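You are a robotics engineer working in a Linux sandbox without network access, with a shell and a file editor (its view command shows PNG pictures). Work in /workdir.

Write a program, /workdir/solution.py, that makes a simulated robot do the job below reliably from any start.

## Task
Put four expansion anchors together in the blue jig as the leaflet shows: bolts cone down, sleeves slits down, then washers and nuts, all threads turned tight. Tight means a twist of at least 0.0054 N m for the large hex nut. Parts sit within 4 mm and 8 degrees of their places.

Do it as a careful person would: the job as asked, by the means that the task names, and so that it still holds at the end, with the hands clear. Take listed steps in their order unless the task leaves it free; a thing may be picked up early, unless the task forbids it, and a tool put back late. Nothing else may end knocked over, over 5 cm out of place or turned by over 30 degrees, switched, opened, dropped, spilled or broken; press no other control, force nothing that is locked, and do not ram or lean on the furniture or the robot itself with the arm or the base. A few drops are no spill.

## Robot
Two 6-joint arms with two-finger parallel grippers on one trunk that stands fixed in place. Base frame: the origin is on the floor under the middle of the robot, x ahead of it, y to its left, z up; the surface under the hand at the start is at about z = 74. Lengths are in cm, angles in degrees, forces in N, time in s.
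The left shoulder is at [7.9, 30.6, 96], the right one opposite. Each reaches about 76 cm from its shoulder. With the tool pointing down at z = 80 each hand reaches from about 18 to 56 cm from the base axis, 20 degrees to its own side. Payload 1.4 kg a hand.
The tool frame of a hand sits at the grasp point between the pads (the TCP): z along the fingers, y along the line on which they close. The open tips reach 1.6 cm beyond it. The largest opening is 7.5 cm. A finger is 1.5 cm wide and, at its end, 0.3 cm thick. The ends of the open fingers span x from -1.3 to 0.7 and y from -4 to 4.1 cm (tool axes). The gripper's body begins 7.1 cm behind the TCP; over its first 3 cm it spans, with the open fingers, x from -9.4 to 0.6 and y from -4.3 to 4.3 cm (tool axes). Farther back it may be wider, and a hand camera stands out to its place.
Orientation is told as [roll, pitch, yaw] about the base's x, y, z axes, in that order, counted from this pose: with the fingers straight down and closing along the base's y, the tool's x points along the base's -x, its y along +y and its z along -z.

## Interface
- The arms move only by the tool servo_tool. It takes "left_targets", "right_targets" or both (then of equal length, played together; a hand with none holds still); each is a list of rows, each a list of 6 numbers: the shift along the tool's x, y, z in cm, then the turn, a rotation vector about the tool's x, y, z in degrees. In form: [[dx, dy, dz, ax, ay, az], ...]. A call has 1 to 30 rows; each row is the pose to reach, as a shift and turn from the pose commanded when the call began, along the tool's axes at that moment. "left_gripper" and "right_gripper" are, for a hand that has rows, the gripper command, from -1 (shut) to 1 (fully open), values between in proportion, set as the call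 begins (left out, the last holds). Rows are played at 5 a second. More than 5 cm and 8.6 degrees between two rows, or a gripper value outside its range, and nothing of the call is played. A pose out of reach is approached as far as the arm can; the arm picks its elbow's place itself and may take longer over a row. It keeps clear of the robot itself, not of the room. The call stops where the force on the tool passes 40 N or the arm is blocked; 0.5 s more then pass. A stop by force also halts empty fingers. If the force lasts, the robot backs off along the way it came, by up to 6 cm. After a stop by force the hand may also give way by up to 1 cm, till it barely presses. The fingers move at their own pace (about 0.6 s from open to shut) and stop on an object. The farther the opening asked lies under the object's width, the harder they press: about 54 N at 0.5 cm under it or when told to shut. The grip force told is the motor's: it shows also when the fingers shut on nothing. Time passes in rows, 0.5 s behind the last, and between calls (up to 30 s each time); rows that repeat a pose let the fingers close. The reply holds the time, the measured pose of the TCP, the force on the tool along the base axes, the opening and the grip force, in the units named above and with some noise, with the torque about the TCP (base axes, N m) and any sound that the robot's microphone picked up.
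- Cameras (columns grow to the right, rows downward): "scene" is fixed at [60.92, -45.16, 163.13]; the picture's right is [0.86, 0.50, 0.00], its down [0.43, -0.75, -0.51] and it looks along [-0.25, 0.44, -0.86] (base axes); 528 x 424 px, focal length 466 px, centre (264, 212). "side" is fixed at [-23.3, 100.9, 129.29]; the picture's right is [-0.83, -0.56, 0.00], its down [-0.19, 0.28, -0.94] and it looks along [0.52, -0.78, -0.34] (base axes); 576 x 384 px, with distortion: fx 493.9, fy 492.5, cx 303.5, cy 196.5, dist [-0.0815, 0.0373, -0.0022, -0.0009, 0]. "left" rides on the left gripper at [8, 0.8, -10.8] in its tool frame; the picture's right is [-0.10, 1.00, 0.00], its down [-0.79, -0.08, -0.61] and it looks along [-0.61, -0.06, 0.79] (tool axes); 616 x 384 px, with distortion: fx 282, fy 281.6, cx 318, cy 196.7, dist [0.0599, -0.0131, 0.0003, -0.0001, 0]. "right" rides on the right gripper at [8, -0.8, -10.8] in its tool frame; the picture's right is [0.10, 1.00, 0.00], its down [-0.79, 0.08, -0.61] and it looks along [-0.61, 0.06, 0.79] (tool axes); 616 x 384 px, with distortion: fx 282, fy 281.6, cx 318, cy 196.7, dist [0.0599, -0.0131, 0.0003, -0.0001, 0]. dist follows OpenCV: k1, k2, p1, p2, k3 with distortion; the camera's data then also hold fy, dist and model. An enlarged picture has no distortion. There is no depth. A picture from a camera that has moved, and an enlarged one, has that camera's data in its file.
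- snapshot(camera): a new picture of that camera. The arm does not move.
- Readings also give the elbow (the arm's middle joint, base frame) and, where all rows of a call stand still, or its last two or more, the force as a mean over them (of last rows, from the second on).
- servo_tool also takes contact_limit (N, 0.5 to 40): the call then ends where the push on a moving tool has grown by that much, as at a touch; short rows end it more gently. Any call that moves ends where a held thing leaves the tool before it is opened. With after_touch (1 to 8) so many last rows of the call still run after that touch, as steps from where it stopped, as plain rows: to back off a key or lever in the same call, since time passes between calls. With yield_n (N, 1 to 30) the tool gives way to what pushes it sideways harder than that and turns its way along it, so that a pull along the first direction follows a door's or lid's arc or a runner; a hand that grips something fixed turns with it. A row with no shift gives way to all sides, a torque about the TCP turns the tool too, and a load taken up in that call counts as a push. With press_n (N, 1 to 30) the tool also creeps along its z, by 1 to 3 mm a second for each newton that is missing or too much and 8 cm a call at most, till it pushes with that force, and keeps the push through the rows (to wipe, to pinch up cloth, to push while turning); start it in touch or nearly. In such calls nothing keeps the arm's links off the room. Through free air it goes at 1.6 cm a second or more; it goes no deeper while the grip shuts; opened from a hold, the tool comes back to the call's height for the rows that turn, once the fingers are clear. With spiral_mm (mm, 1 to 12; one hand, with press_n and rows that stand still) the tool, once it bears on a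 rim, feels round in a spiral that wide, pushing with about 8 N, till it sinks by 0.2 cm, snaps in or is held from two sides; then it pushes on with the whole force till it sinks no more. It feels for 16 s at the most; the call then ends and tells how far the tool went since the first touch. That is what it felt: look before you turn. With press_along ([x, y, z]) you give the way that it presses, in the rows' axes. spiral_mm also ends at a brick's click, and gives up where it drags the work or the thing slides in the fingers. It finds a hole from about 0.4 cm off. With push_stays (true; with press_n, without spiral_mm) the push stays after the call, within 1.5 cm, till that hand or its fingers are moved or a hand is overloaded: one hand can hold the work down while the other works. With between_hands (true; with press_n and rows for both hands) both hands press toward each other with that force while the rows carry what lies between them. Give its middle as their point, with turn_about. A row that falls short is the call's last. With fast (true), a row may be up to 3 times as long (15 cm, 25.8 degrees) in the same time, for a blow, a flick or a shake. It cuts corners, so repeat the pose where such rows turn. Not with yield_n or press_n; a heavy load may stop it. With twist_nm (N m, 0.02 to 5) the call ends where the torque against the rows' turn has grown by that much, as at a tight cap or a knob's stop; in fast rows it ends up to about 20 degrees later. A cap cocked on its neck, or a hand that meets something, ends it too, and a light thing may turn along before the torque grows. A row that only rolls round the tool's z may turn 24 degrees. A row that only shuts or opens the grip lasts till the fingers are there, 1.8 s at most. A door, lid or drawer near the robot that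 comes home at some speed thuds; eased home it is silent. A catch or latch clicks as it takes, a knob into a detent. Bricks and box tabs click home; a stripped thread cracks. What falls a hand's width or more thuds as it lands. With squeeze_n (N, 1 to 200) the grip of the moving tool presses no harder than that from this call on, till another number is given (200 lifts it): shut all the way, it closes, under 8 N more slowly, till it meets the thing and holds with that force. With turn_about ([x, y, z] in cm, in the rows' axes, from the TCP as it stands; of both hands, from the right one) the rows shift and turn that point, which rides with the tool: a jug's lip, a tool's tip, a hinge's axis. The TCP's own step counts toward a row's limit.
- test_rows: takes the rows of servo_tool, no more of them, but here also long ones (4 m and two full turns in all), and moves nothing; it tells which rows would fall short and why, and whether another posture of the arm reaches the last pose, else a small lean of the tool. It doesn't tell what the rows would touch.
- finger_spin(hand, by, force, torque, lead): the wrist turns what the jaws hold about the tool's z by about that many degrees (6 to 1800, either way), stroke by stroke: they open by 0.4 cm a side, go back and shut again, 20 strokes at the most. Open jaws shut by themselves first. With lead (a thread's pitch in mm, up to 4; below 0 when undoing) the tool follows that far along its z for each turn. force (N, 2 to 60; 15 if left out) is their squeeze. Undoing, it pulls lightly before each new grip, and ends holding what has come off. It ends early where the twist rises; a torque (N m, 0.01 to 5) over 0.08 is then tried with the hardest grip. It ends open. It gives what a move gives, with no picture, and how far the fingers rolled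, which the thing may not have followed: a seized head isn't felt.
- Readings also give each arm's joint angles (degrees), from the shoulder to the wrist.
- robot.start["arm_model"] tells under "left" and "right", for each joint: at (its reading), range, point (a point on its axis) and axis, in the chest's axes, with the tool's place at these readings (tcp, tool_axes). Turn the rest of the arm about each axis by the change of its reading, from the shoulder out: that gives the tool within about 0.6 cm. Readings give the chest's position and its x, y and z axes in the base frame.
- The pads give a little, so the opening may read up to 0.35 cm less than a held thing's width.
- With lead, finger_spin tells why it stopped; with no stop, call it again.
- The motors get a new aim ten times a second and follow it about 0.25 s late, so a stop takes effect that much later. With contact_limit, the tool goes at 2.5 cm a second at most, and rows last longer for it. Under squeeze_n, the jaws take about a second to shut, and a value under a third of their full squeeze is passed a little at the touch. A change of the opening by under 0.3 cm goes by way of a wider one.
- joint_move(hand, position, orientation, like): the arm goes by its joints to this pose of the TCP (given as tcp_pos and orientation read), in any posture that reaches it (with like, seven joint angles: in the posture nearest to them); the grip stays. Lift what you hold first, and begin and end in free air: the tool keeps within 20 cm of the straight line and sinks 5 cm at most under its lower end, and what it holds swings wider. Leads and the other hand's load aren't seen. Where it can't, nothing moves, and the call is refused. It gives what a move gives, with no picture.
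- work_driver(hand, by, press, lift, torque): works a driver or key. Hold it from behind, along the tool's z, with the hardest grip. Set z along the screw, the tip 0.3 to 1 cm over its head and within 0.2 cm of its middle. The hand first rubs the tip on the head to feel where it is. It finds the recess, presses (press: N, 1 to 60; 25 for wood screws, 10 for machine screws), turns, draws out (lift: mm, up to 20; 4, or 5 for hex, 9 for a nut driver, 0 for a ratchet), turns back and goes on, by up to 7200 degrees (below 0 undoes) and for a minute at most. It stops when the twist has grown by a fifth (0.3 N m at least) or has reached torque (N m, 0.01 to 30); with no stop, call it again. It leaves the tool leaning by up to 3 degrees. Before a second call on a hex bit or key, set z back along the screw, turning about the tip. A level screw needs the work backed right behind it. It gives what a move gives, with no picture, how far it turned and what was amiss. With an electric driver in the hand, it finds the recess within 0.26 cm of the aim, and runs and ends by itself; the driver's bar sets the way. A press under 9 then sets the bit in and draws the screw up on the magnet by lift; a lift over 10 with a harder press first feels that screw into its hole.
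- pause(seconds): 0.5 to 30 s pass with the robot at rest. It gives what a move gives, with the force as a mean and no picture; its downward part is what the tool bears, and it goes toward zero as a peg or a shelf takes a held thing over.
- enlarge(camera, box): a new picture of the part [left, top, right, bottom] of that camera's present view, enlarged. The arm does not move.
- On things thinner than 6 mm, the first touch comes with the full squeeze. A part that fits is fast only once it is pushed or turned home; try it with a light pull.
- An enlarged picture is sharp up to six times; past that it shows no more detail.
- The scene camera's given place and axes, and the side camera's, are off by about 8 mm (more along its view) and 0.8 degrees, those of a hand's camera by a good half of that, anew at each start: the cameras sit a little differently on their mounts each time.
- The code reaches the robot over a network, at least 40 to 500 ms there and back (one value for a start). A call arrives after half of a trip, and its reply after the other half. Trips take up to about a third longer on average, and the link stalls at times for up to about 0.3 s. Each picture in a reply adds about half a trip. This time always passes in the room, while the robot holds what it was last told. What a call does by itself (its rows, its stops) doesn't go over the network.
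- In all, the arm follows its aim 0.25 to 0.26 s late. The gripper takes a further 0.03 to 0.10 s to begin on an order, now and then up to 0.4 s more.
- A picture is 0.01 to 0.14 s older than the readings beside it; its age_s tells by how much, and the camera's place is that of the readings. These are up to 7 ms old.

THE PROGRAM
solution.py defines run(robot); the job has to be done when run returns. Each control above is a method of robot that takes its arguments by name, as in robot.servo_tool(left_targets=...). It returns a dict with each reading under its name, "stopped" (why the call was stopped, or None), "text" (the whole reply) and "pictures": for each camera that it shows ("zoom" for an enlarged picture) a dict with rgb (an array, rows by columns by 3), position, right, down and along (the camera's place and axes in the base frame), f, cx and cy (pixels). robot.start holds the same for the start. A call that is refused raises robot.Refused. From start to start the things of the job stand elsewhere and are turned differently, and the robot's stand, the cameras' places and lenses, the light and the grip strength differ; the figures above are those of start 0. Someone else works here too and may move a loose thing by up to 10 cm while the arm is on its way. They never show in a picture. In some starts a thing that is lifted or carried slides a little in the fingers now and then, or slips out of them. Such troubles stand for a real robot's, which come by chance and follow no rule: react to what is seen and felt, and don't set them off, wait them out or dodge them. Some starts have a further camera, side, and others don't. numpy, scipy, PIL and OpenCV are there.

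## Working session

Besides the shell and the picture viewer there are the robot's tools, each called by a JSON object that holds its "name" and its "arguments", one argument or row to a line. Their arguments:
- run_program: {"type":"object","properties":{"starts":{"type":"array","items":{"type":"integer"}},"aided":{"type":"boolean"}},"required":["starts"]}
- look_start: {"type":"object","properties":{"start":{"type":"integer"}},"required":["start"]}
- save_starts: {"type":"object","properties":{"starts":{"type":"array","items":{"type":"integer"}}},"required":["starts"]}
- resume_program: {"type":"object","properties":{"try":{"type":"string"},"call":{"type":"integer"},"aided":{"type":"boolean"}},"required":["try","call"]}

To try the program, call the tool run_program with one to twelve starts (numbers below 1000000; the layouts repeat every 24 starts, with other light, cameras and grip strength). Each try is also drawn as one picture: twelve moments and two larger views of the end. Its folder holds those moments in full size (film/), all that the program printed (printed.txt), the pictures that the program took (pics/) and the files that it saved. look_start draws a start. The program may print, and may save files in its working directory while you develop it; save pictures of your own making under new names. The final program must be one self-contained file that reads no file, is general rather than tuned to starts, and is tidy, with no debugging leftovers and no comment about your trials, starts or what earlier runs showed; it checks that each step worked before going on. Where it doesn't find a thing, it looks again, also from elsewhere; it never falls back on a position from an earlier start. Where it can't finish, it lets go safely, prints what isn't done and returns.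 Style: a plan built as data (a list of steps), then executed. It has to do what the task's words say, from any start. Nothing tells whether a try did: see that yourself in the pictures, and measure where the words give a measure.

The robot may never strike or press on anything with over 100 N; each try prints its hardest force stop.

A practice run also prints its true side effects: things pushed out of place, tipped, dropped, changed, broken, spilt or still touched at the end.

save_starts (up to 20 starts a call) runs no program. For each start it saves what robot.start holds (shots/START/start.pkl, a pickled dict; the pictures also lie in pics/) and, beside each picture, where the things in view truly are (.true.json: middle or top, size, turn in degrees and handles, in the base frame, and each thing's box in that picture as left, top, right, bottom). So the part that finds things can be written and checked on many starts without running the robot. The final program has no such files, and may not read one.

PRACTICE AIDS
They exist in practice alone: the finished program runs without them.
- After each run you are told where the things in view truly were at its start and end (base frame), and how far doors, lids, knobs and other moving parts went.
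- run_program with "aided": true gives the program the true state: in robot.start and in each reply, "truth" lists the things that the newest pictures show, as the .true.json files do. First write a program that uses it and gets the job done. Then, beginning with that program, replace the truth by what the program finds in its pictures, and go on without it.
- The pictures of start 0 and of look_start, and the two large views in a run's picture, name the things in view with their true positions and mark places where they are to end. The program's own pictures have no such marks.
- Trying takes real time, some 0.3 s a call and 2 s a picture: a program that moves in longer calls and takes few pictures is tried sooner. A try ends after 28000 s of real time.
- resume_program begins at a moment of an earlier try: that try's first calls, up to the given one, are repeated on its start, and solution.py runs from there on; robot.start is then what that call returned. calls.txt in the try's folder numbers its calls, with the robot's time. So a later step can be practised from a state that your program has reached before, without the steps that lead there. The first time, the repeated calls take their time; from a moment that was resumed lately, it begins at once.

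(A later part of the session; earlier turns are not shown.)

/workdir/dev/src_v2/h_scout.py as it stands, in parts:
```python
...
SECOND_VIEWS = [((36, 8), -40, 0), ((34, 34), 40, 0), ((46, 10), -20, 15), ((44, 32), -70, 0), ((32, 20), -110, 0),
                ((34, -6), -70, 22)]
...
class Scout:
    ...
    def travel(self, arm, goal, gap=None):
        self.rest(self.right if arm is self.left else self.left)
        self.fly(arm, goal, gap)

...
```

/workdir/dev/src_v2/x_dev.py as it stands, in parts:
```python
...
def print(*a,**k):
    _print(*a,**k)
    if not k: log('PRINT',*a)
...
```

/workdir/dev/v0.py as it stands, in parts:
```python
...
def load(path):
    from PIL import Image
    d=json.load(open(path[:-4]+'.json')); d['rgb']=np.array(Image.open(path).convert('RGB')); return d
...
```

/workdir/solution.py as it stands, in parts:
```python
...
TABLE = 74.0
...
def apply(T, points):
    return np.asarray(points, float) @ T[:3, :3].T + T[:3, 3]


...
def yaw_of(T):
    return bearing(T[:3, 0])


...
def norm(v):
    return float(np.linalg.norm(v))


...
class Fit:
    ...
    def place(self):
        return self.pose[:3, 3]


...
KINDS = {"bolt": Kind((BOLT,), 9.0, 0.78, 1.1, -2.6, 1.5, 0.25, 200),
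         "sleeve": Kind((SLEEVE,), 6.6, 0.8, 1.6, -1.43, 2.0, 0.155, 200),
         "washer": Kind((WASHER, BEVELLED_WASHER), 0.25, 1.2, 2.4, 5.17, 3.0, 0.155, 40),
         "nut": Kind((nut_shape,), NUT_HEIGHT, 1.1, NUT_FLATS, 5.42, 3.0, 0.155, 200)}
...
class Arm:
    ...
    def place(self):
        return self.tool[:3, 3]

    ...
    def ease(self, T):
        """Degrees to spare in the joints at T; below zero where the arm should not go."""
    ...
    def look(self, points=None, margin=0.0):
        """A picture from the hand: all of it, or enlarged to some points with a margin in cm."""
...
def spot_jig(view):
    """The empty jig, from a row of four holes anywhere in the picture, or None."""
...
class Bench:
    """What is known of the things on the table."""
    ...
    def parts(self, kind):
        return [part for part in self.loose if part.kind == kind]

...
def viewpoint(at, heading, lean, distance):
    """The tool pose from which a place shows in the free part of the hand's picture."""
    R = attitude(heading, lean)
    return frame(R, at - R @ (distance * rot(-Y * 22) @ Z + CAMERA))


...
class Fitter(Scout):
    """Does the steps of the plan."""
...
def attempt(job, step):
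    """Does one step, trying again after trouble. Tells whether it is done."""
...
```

View /workdir/dev/m.png

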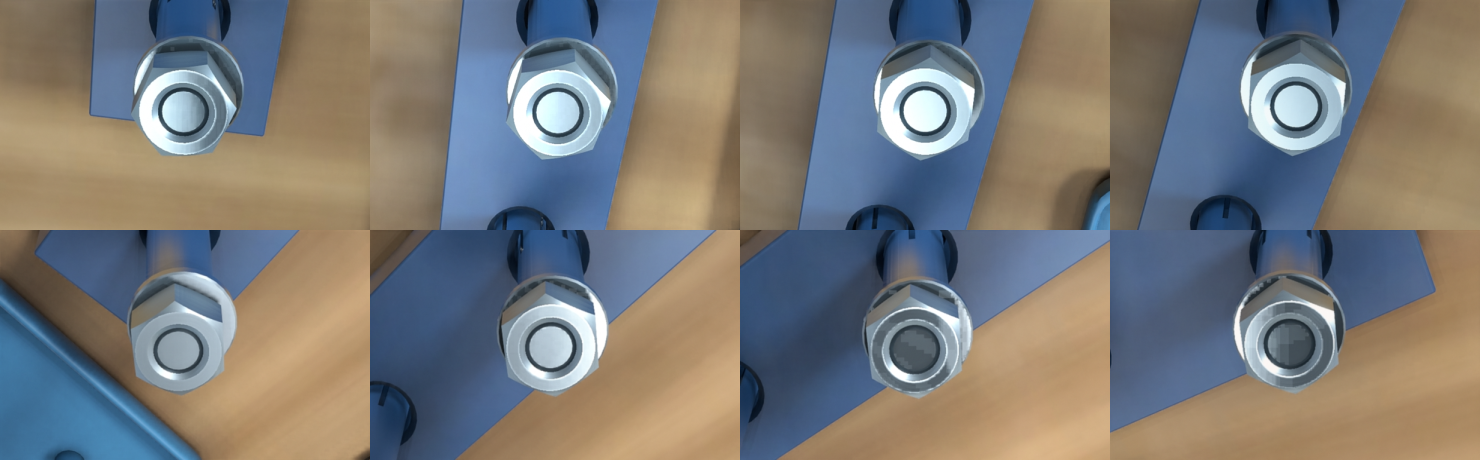

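View /workdir/runs/050_start49/film.png

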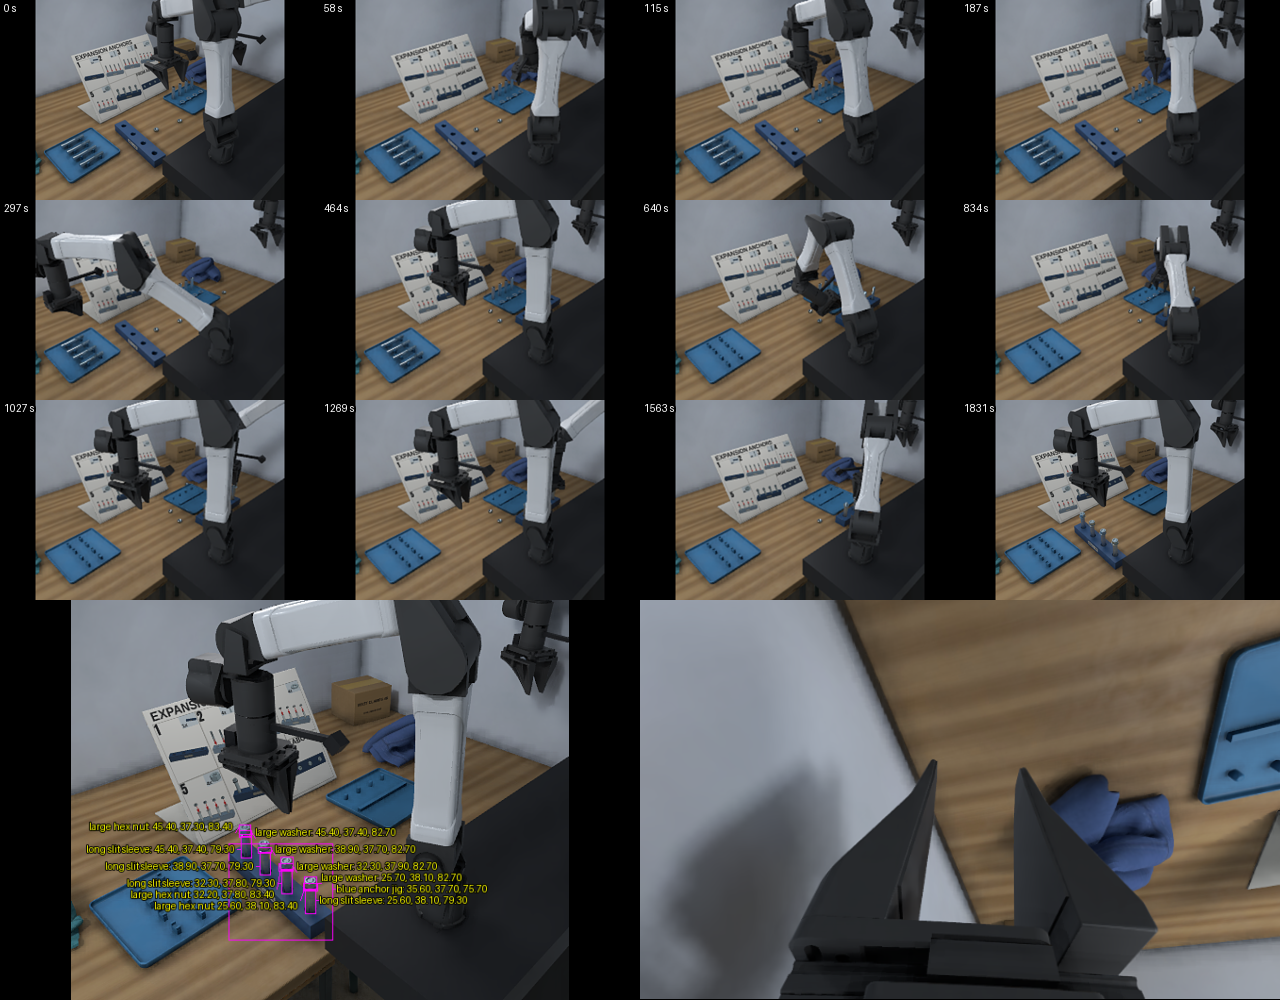

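```bash
cd /workdir && grep -n "^OVERVIEW\|^SECOND_VIEWS" -A2 solution.py; grep -n "def spot_jig" -A40 solution.py; grep -n "def viewpoint" -A10 solution.py; ls runs/050_start49/pics | head -40; cat dev/part.py 2>/dev/null | head -30; cat dev/build.sh; python3 - <<'E'
import glob,cv2,numpy as np
fs=sorted(glob.glob('runs/050_start49/pics/*_left.png'),key=lambda f:int(f.split('/')[-1].split('_')[0]))[:16]
ims=[cv2.putText(cv2.resize(cv2.imread(f),(370,230),interpolation=cv2.INTER_AREA),f.split('/')[-1],(4,16),0,0.5,(0,255,255)) for f in fs]
cv2.imwrite('dev/m2.png',np.vstack([np.hstack(ims[i:i+4]) for i in range(0,16,4)]))
E
```

```text
1459:OVERVIEW = [((40, 22), 0, 0), ((42, 46), 0, 10), ((51, 22), 0, 22), ((48, -6), -50, 28), ((32, 6), -90, 5)]
1460:SECOND_VIEWS = [((36, 8), -40, 0), ((34, 34), 40, 0), ((46, 10), -20, 15), ((44, 32), -70, 0), ((32, 20), -110, 0),
1461-                ((34, -6), -70, 22)]
1462-# Ways to look at one thing, each as the turn from facing it and the lean.
862:def spot_jig(view):
863-    """The empty jig, from a row of four holes anywhere in the picture, or None."""
864-    pixels = dark_holes(view)
865-    spots = view.on_level(pixels, JIG_TOP - 0.15)
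866-    best = None
867-    for i, j in itertools.combinations(range(len(spots)), 2):
868-        if not 16.5 < norm(spots[j] - spots[i]) < 23.5:
869-            continue
870-        thirds = [spots[i] + (spots[j] - spots[i]) * k / 3 for k in (1, 2)]
871-        inner = [int(np.argmin(np.linalg.norm(spots - p, axis=1))) for p in thirds]
872-        if max(norm(spots[k] - p) for k, p in zip(inner, thirds)) > 1.0:
873-            continue
874-        guess = frame(rot(Z * bearing(spots[j] - spots[i])), (spots[i] + spots[j]) / 2 + 0.15 * Z)
875-        root = np.hstack([camera_doubt(view, guess, 3.0, 0.6), np.diag([0, 0, 9, 3, 3, 0])[:, 2:5]])
876-        holes, seen = [(x, 0, -0.15) for x in HOLES], pixels[[i, *inner, j]]
877-        w = least_squares(lambda w: np.r_[w, 2 * (view.project(apply(guess @ nudge(root @ w), holes))
878-                                                  - seen).ravel()], np.zeros(9)).x
879-        fit = Fit(view, jig_shape(), guess @ nudge(root @ w), [3, 2, 2, 0.5, 0.5, 0.5])
880-        if fit.score > 0.55 and (best is None or fit.score > best.score):
881-            best = fit
882-    return best
883-
884-
885-def refit(view, shape, T, reach, turn, slack):
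886-    """Finds a level thing again within `reach` cm and `turn` degrees of T.
887-
888-    `slack` is the doubt in the camera's turn and shift.
889-    """
890-    yaws = np.linspace(-turn, turn, 2 * math.ceil(turn / 3) + 1)
891-    start = search(view, shape, [T @ frame(rot(Z * yaw)) for yaw in yaws], max(0.12, reach / 16),
892-                   reach * X, reach * Y)[1]
893-    root = np.hstack([camera_doubt(view, start, *slack), np.diag([0, 0, 2, 0.5, 0.5, 0])[:, 2:5]])
894-    return Fit(view, shape, start, root, (7, 5, 4, 3, 2, 2) if reach > 2 else (4, 3, 2, 2))
895-
896-
897-def table_cells(step):
898-    xs, ys = np.meshgrid(np.arange(8, 84, step), np.arange(-56, 80, step), indexing="ij")
899-    return np.stack([xs, ys, np.full(xs.shape, TABLE + 0.3)], -1)
900-
901-
902-def steepness(view, cells):
1251:def viewpoint(at, heading, lean, distance):
1252-    """The tool pose from which a place shows in the free part of the hand's picture."""
1253-    R = attitude(heading, lean)
1254-    return frame(R, at - R @ (distance * rot(-Y * 22) @ Z + CAMERA))
1255-
1256-
1257-@functools.lru_cache(None)
1258-def pad_point(lean, under):
1259-    """The middle of a leaning pad at a height over its lowest corner, in tool axes."""
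1260-    R = attitude(0, lean)
1261-    corners = PAD @ R.T
000_left.json
000_left.png
000_right.json
000_right.png
000_scene.json
000_scene.png
000_side.json
000_side.png
001_left.json
001_left.png
002_zoom.json
002_zoom.png
003_right.json
003_right.png
004_zoom.json
004_zoom.png
008_left.json
008_left.png
011_left.json
011_left.png
013_left.json
013_left.png
016_left.json
016_left.png
018_left.json
018_left.png
021_left.json
021_left.png
024_left.json
024_left.png
026_left.json
026_left.png
029_left.json
029_left.png
031_left.json
031_left.png
034_left.json
034_left.png
036_left.json
036_left.png

def run(robot):
    job=revive(robot,'027_start35',1); steps(job,1,2); log('PRINT',job.bench.jig.place,yaw_of(job.bench.jig.pose))
    steps(job,22,23); log('PRINT',job.home[:3,3],yaw_of(job.home),job.bench.jig.place,yaw_of(job.bench.jig.pose))
#!/bin/bash
cd /workdir/dev; cat src/[a-w]_*.py src/x_dev.py $1 > ../solution.py; python3 -m py_compile ../solution.py
```

View /workdir/dev/m2.png

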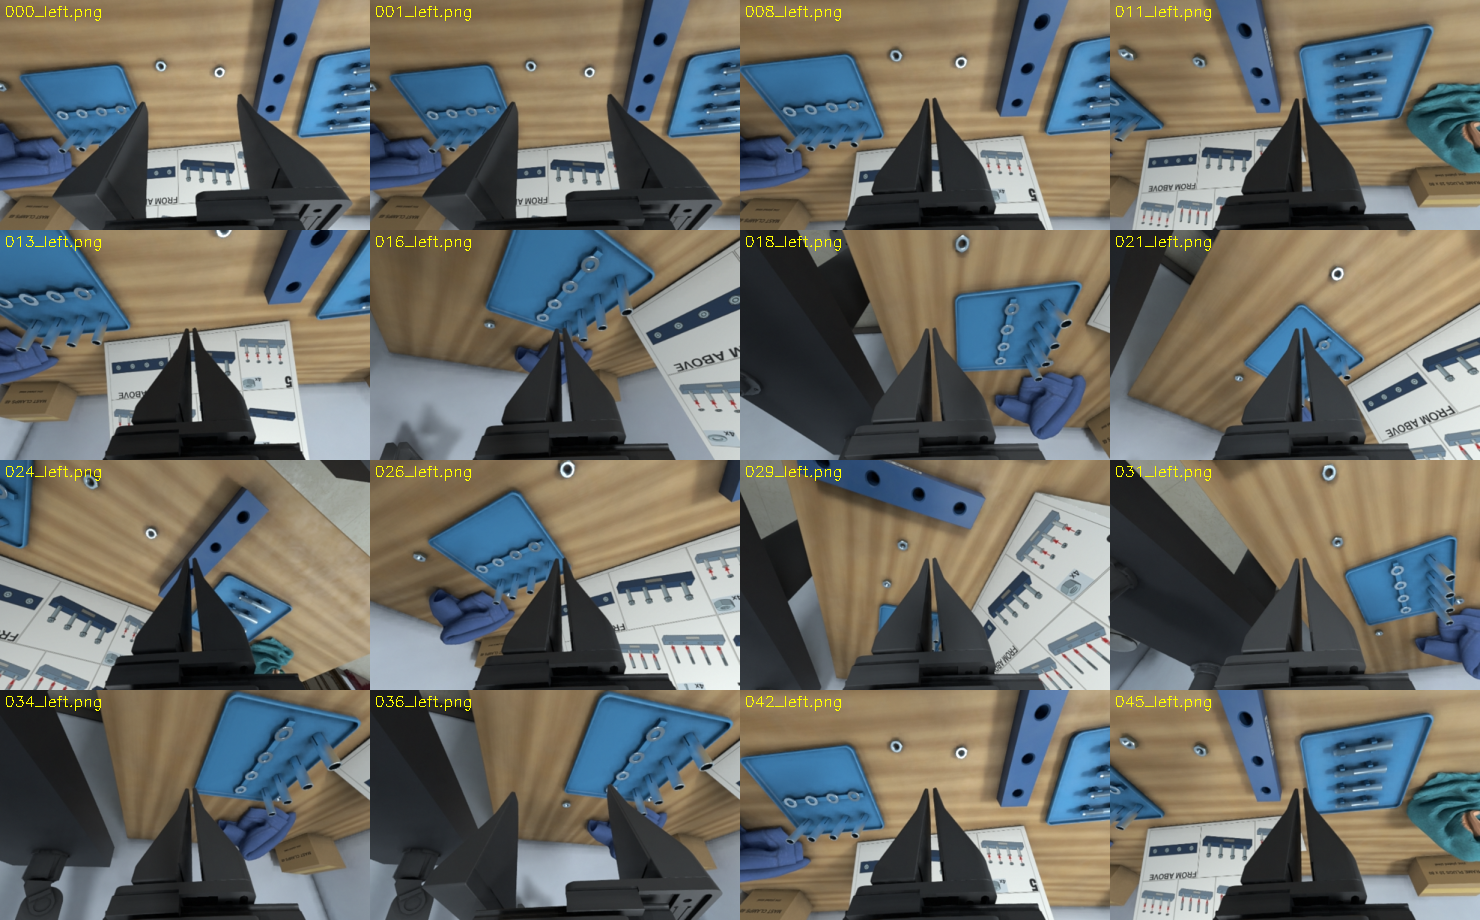

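```bash
cd /workdir && ls shots | head -30 | tr '\n' ' ' && grep -n "def travel" -A32 solution.py && cat > dev/cover.py <<'E'
import sys,pickle,itertools,numpy as np,cv2,json,glob
sys.path.insert(0,'dev')
import final_v2 as S
from scipy.spatial.transform import Rotation as Ro
class RB: pass
rb=RB(); rb.start=pickle.load(open('shots/1/start.pkl','rb')); rb.Refused=Exception
job=S.Fitter(rb); left=job.arms[0]
rng=np.random.default_rng(0); N=6000
P=np.c_[rng.uniform(30,53,N),rng.uniform(-4,44,N)]; a=rng.uniform(0,np.pi,N)
d=np.c_[np.cos(a),np.sin(a)]
ok=P[:,0]-13.5*abs(d[:,0])>20.5
P,d=P[ok],d[ok]; M=300
P=np.r_[P,np.tile([36.3,37.2],(M,1))]; d=np.r_[d,np.tile([-1,.05],(M,1))]; N=len(P)
H=np.concatenate([P[:,None]+np.array(S.HOLES)[None,:,None]*d[:,None],np.full((N,4,1),S.JIG_TOP)],-1)
E=Ro.from_rotvec(np.radians(rng.normal(0,2.8,(N,3)))).as_matrix()
C=np.array([[-0.10,1,0],[-0.79,-0.08,-0.61],[-0.61,-0.06,0.79]]).T
free=np.zeros((384,616),np.uint8); free[22:335,20:-20]=1
cv2.fillPoly(free,[np.array([[290,150],[332,150],[420,290],[450,384],[170,384],[200,290]])],0)
def sees(v):
    T=S.viewpoint(np.r_[v[0],S.TABLE],v[1],v[2],34)
    eye=S.apply(T,(8,0.8,-10.8)); R=T[:3,:3]@C
    q=np.einsum('nij,nkj->nki',E,(H-eye)@R)
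    u=282*q[...,0]/q[...,2]+318; w=282*q[...,1]/q[...,2]+197
    return (free[np.clip(w,0,383).astype(int),np.clip(u,0,615).astype(int)]&(q[...,2]>5)).all(1)&(np.linalg.norm(q,axis=2).max(1)<48),T
cov=np.zeros(N,int)
for v in S.OVERVIEW+S.SECOND_VIEWS:
    s,T=sees(v); cov+=s; print(v,T[:3,3].round(0),round(left.ease(T),1),(cov[:-M]>0).mean().round(3),(cov[-M:]>0).mean())
cands=[]
for x,y,h,l in itertools.product(range(28,50,4),range(4,52,6),(-90,-60,-30,0,30,60),(0,12)):
    v=((x,y),h,l); s,T=sees(v)
    if T[0,3]>30 and T[0,3]<47 and T[1,3]<52 and s.mean()>0.05 and left.ease(T)>8: cands.append((v,s,T))
print(len(cands))
for k in range(6):
    v,s,T=max(cands,key=lambda c:(c[1][:-M]*(0.05**cov[:-M])).sum())
    cov+=s; print('ADD',v,T[:3,3].round(0),round(left.ease(T),1),(cov[:-M]>0).mean().round(4),(cov[-M:]>0).mean(),s[-M:].mean())
E
time timeout 120 python3 dev/cover.py
```

```text
0 1 10 11 12 13 14 15 16 17 18 19 2 20 21 22 23 3 4 47 5 6 7 8 9 1511:    def travel(self, arm, goal, gap=None):
1512-        self.rest(self.right if arm is self.left else self.left)
1513-        self.fly(arm, goal, gap)
1514-
1515-    def check_load(self, arm):
1516-        if arm.load and arm.gap < KINDS[arm.load.kind].width - 0.55:
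1517-            kind, arm.load = arm.load.kind, None
1518-            self.lose(arm, kind, arm.place, "slipped out of the fingers")
1519-
1520-    def lose(self, arm, kind, place, how):
1521-        self.lost = kind, place, arm
1522-        raise Trouble(f"the {kind} {how}")
1523-
1524-    def vantages(self, arm, at, ways, distances):
1525-        """Poses from which an arm can look at a place, one at most for each way of looking."""
1526-        blocks, facing = self.bench.blocks(), bearing(at - arm.base)
1527-        for turn, lean in ways:
1528-            for distance in distances:
1529-                T = viewpoint(at, facing + turn, lean, distance)
1530-                if room(T, hand_balls(3.0), blocks) > 2.5 and arm.ease(T) > 4:
1531-                    yield T
1532-                    break
1533-
1534-    def face(self, arm, at, distance, turn=0):
1535-        """Takes a picture of a place, as squarely from above as the arm can; None if it is too far."""
1536-        ways = sorted(itertools.product((0, 25, -25, 55, -55), range(0, 50, 8)), key=lambda w: abs(w[0]) / 3 + w[1])
1537-        for T in self.vantages(arm, at, [(turn + more, lean) for more, lean in ways], (distance, distance + 5)):
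1538-            self.travel(arm, T, None if arm.load else 0.4)
1539-            return arm.look()
1540-        return None
1541-
1542-    # -- the jig and the trays
1543-
((40, 22), 0, 0) [35. 22. 95.] 17.4 0.372 0.0
((42, 46), 0, 10) [34. 46. 94.] 29.1 0.48 0.0033333333333333335
((51, 22), 0, 22) [39. 22. 92.] 48.7 0.627 0.0033333333333333335
((48, -6), -50, 28) [39.  5. 90.] 56.5 0.652 0.0033333333333333335
((32, 6), -90, 5) [32. 13. 94.] 22.0 0.692 0.0033333333333333335
((36, 8), -40, 0) [32. 11. 95.] 15.6 0.772 0.0033333333333333335
((34, 34), 40, 0) [30. 31. 95.] 19.8 0.838 0.013333333333333334
((46, 10), -20, 15) [37. 13. 93.] 36.8 0.854 0.013333333333333334
((44, 32), -70, 0) [42. 36. 95.] 14.6 0.891 0.48
((32, 20), -110, 0) [34. 24. 95.] 19.8 0.916 0.48
((34, -6), -70, 22) [30.  5. 92.] 42.5 0.927 0.48
301
ADD ((36, 28), 0, 0) [31. 28. 95.] 19.5 0.9611 0.5433333333333333 0.3
ADD ((48, 28), 60, 12) [44. 20. 93.] 19.5 0.9746 0.9433333333333334 0.85
ADD ((36, 16), -30, 0) [32. 18. 95.] 18.4 0.9839 0.9433333333333334 0.0
ADD ((36, 40), -60, 12) [32. 48. 93.] 20.4 0.9903 0.99 0.4033333333333333
ADD ((32, 22), -90, 0) [32. 27. 95.] 19.9 0.9951 0.99 0.0
ADD ((40, 28), -30, 12) [32. 32. 93.] 32.1 0.997 0.99 0.0
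real	0m2.112s
user	0m2.116s
sys	0m0.084s
```

```bash
cd /workdir && sed -i 's/T\[0,3\]<47/T[0,3]<42.5/; s/^for k in range(6)/for k in range(7)/' dev/cover.py && python3 dev/cover.py | grep ADD; grep -n "def steps" -A14 dev/src/x_dev.py; grep -n "def fly" -A22 solution.py
```

```text
ADD ((36, 28), 0, 0) [31. 28. 95.] 19.5 0.9611 0.5433333333333333 0.3
ADD ((36, 40), -90, 0) [36. 45. 95.] 9.0 0.9735 0.94 0.46
ADD ((36, 16), -30, 0) [32. 18. 95.] 18.4 0.983 0.94 0.0
ADD ((36, 28), 30, 0) [32. 26. 95.] 19.5 0.9892 0.94 0.05
ADD ((40, 34), -30, 0) [36. 36. 95.] 17.8 0.9942 0.94 0.006666666666666667
ADD ((36, 46), 0, 0) [31. 46. 95.] 17.9 0.9975 0.96 0.20666666666666667
ADD ((36, 16), 30, 0) [32. 14. 95.] 18.4 0.9984 1.0 0.9366666666666666
108:def steps(job,a,b):
109-    for step in PLAN[a:b]:
110-        if not attempt(job,step): break
111-    pickle.dump((_D.n,_pack(job,{})),open(f'ck{b:02d}.pkl','wb')); print(f'calls {_D.n} sim {_D.t:.0f} real {time.time()-_D.t0:.0f} cpu {time.process_time():.0f}')
112-def run(robot):
113-    _run(Logged(robot)); print(f'calls {_D.n} sim {_D.t:.0f} real {time.time()-_D.t0:.0f} cpu {time.process_time():.0f}')
1480:    def fly(self, arm, goal, gap=None):
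1481-        """Goes to a pose, rising over whatever is on the way."""
1482-        blocks, balls = self.bench.blocks(), hand_balls(round(max(arm.gap, gap or 0), 1))
1483-        if arm.load:
1484-            balls = np.vstack([balls, np.pad(arm.load.hull, ((0, 0), (0, 1)))])
1485-        for _ in range(2):
1486-            ways, lifts = [], []
1487-            for T in arm.sweep(goal):
1488-                inward = unit((arm.base - T[:3, 3]) * (1, 1, 0))
1489-                for pull in (0, 2, -2, 4, 6, -4, 8, 11, 14, 0):
1490-                    way = shifted(T, inward * pull)
1491-                    lift = rise(way, balls, blocks, 2.0)
1492-                    if lift < 17 and arm.ease(shifted(way, Z * lift)) > -5:
1493-                        break
1494-                ways.append(way)
1495-                lifts.append(lift)
1496-            ways = [shifted(way, Z * lift) for way, lift in zip(ways, ndi.maximum_filter1d(lifts, 3))]
1497-            arm.lag = np.zeros(3)
1498-            arm.play(ways[:1] + ways + ways[-1:] + [goal, goal], gap)
1499-            self.check_load(arm)
1500-            far, turn = apart(arm.tool, goal)
1501-            if far < 1.5 and turn < 2.5:
1502-                return
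```

{"name": "save_starts", "arguments": {
  "starts": [49]
}}

```text
shots/49: start.pkl, pics/000_scene.true.json, pics/000_right.true.json, pics/000_left.true.json, pics/000_side.true.json
```

```bash
cd /workdir && python3 - <<'E'
p='dev/src/h_scout.py'; s=open(p).read()
old="                ((34, -6), -70, 22)]\n"
new=("                ((34, -6), -70, 22), ((36, 16), -30, 0), ((36, 16), 30, 0), ((36, 28), 30, 0), ((36, 28), 0, 0),\n"
     "                ((36, 46), 0, 0), ((40, 34), -30, 0), ((36, 40), -90, 0)]\n")
assert s.count(old)==1; open(p,'w').write(s.replace(old,new))
E
cat dev/src/[a-w]_*.py > dev/final_v3.py && python3 -m py_compile dev/final_v3.py && diff dev/final_v2.py dev/final_v3.py; grep -n SECOND_VIEWS dev/final_v3.py; awk 'length>120' dev/final_v3.py | wc -l
cat dev/final_v3.py - > solution.py <<'E'


def run(robot):
    import pickle
    robot.start = pickle.load(open('/workdir/shots/49/start.pkl', 'rb'))
    job = Fitter(robot)
    print('survey', attempt(job, ("survey",)), job.bench.jig.place, yaw_of(job.bench.jig.pose),
          {kind: len(job.bench.parts(kind)) for kind in KINDS})
    job.bench = Bench()
    for at, heading, lean in SECOND_VIEWS[6:]:
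        job.travel(job.left, viewpoint(np.r_[at, TABLE], heading, lean, 34), 0.4)
        print(at, heading, job.left.place.round(1), bool(spot_jig(job.left.look())))
E
python3 -m py_compile solution.py
```

```text
1461c1461,1462
<                 ((34, -6), -70, 22)]
---
>                 ((34, -6), -70, 22), ((36, 16), -30, 0), ((36, 16), 30, 0), ((36, 28), 30, 0), ((36, 28), 0, 0),
>                 ((36, 46), 0, 0), ((40, 34), -30, 0), ((36, 40), -90, 0)]
1460:SECOND_VIEWS = [((36, 8), -40, 0), ((34, 34), 40, 0), ((46, 10), -20, 15), ((44, 32), -70, 0), ((32, 20), -110, 0),
1628:        for at, heading, lean in OVERVIEW + SECOND_VIEWS:
0
```

{"name": "resume_program", "arguments": {
  "try": "050_start49",
  "call": 1
}}

```text
start 49: the program ran to its end; ended at 208 s after 91 calls; force stops 0; side effects: none; picture: runs/052_start49/film.png
truly, at the start (base frame, cm): blue anchor jig middle [36.3, 37.2, 75.7], turned 177.0 degrees; large cone bolt middle [39.8, 54.5, 76.0], turned 3.0 degrees; long slit sleeve middle [51.0, 4.4, 77.7], turned -88.0 degrees; large washer middle [45.0, 4.2, 75.4], turned -88.0 degrees; large cone bolt middle [44.3, 54.8, 76.0], turned -176.0 degrees; long slit sleeve middle [51.2, -0.2, 77.7], turned -68.0 degrees; large washer middle [45.2, -0.4, 75.4], turned -88.0 degrees; large cone bolt middle [48.6, 55.0, 76.0], turned 3.0 degrees; long slit sleeve middle [51.3, -4.8, 77.7], turned -48.0 degrees; large washer middle [45.3, -5.0, 75.4], turned -88.0 degrees; large cone bolt middle [52.9, 55.3, 76.0], turned 3.0 degrees; long slit sleeve middle [51.4, -9.4, 77.7], turned -28.0 degrees; large washer middle [45.4, -9.6, 75.4], turned -88.0 degrees; large hex nut middle [38.3, 26.6, 74.5], turned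 -14.0 degrees; large hex nut middle [36.0, 15.3, 74.5], turned 28.0 degrees; large hex nut middle [37.8, -18.8, 74.5], turned 173.0 degrees
truly, at the end (base frame, cm): blue anchor jig middle [36.3, 37.2, 75.7], turned 177.0 degrees; large cone bolt middle [39.8, 54.5, 76.0], turned 3.0 degrees; long slit sleeve middle [51.0, 4.4, 77.7], turned -88.0 degrees; large washer middle [45.0, 4.2, 75.4], turned -88.0 degrees; large cone bolt middle [44.3, 54.8, 76.0], turned -176.0 degrees; long slit sleeve middle [51.2, -0.2, 77.7], turned -68.0 degrees; large washer middle [45.2, -0.4, 75.4], turned -88.0 degrees; large cone bolt middle [48.6, 55.0, 76.0], turned 3.0 degrees; long slit sleeve middle [51.3, -4.8, 77.7], turned -48.0 degrees; large washer middle [45.3, -5.0, 75.4], turned -88.0 degrees; large cone bolt middle [52.9, 55.3, 76.0], turned 3.0 degrees; long slit sleeve middle [51.4, -9.4, 77.7], turned -28.0 degrees; large washer middle [45.4, -9.6, 75.4], turned -88.0 degrees; large hex nut middle [38.3, 26.6, 74.5], turned -14.0 degrees; large hex nut middle [36.0, 15.3, 74.5], turned 28.0 degrees; large hex nut middle [37.8, -18.8, 74.5], turned 173.0 degrees
survey True [35.45502181 36.81252993 77.4       ] -3.49422742295982 {'bolt': 4, 'sleeve': 4, 'washer': 4, 'nut': 4}
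(36, 16) -30 [31.8 18.3 94.9] False
(36, 16) 30 [31.8 13.6 94.8] True
(36, 28) 30 [32.  25.8 94.7] False
(36, 28) 0 [31.3 28.  94.8] False
(36, 46) 0 [31.2 46.  94.8] True
(40, 34) -30 [35.9 36.4 95. ] False
(36, 40) -90 [36.1 44.7 94.7] True
```

```bash
cd /workdir && cp dev/final_v2.py solution.py
```

```text
(no output)
```

```bash
cd /workdir && cp dev/final_v3.py solution.py && python3 -c "import solution; print(len(solution.PLAN), len(solution.SECOND_VIEWS))" && grep -c "def run" solution.py; grep -n "open(\|pickle\|np.load\|imwrite\|truth" solution.py; python3 - <<'E'
import glob,cv2,numpy as np,json
rows=[]
for r in ('046_start71','049_start112'):
    fs=sorted(glob.glob(f'runs/{r}/pics/*.png'),key=lambda f:int(f.split('/')[-1].split('_')[0]))
    print(r,' '.join(f.split('/')[-1][:5] for f in fs if 170<int(f.split('/')[-1].split('_')[0])<340))
E
```

```text
24 13
1
046_start71 171_z 180_z 182_z 185_z 193_l 194_z 203_z 205_z 208_z 216_l 217_z 226_z 229_z 232_z 240_r 241_z 242_z 251_z 256_r 257_r 258_z 260_r 261_r 262_z 264_r 265_z 266_z 268_r 269_z 271_r 272_z 275_r 276_z 278_r 280_r 282_r 283_z 284_z 285_z 287_r 291_l 293_l 295_l 297_l 299_l 300_z 301_z 303_l 307_r 308_r 309_z 311_z 314_z 321_r 322_z 323_z 333_z 335_z 338_z
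049_start112 172_l 173_z 181_z 184_z 187_z 195_l 196_z 204_z 207_z 210_z 217_l 218_z 227_z 230_z 234_z 241_r 242_z 243_z 253_z 257_r 258_r 259_z 261_z 265_z 272_r 273_z 274_z 284_z 286_z 289_z 297_r 298_z 299_z 308_z 310_z 314_z 321_r 322_z 323_z 333_z 335_z 338_z
```

```bash
cd /workdir && python3 - <<'E'
import glob,cv2,numpy as np
num=lambda f:int(f.split('/')[-1].split('_')[0])
def sheet(r,lo,hi):
    fs=[f for f in sorted(glob.glob(f'runs/{r}/pics/*.png'),key=num) if lo<=num(f)<=hi]
    return [cv2.putText(cv2.resize(cv2.imread(f),(247,154),interpolation=cv2.INTER_AREA),r[9:]+' '+f.split('/')[-1][:5],(4,14),0,0.45,(0,255,255)) for f in fs]
ims=sheet('046_start71',256,287)[:18]+sheet('049_start112',257,299)[:12]
ims+= [ims[0]*0]*(-len(ims)%6)
cv2.imwrite('dev/m2.png',np.vstack([np.hstack(ims[i:i+6]) for i in range(0,len(ims),6)]))
E
```

```text
(no output)
```

View /workdir/dev/m2.png

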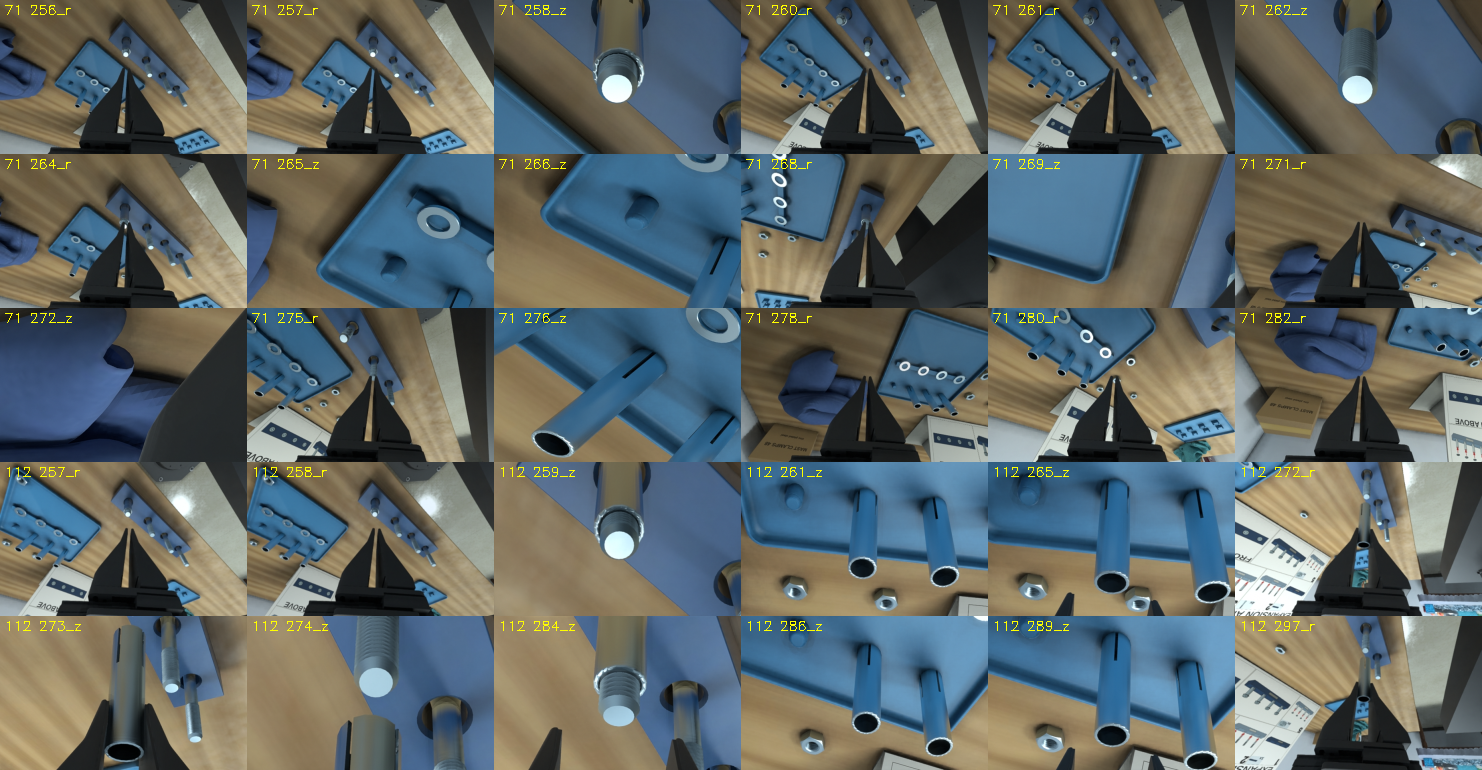

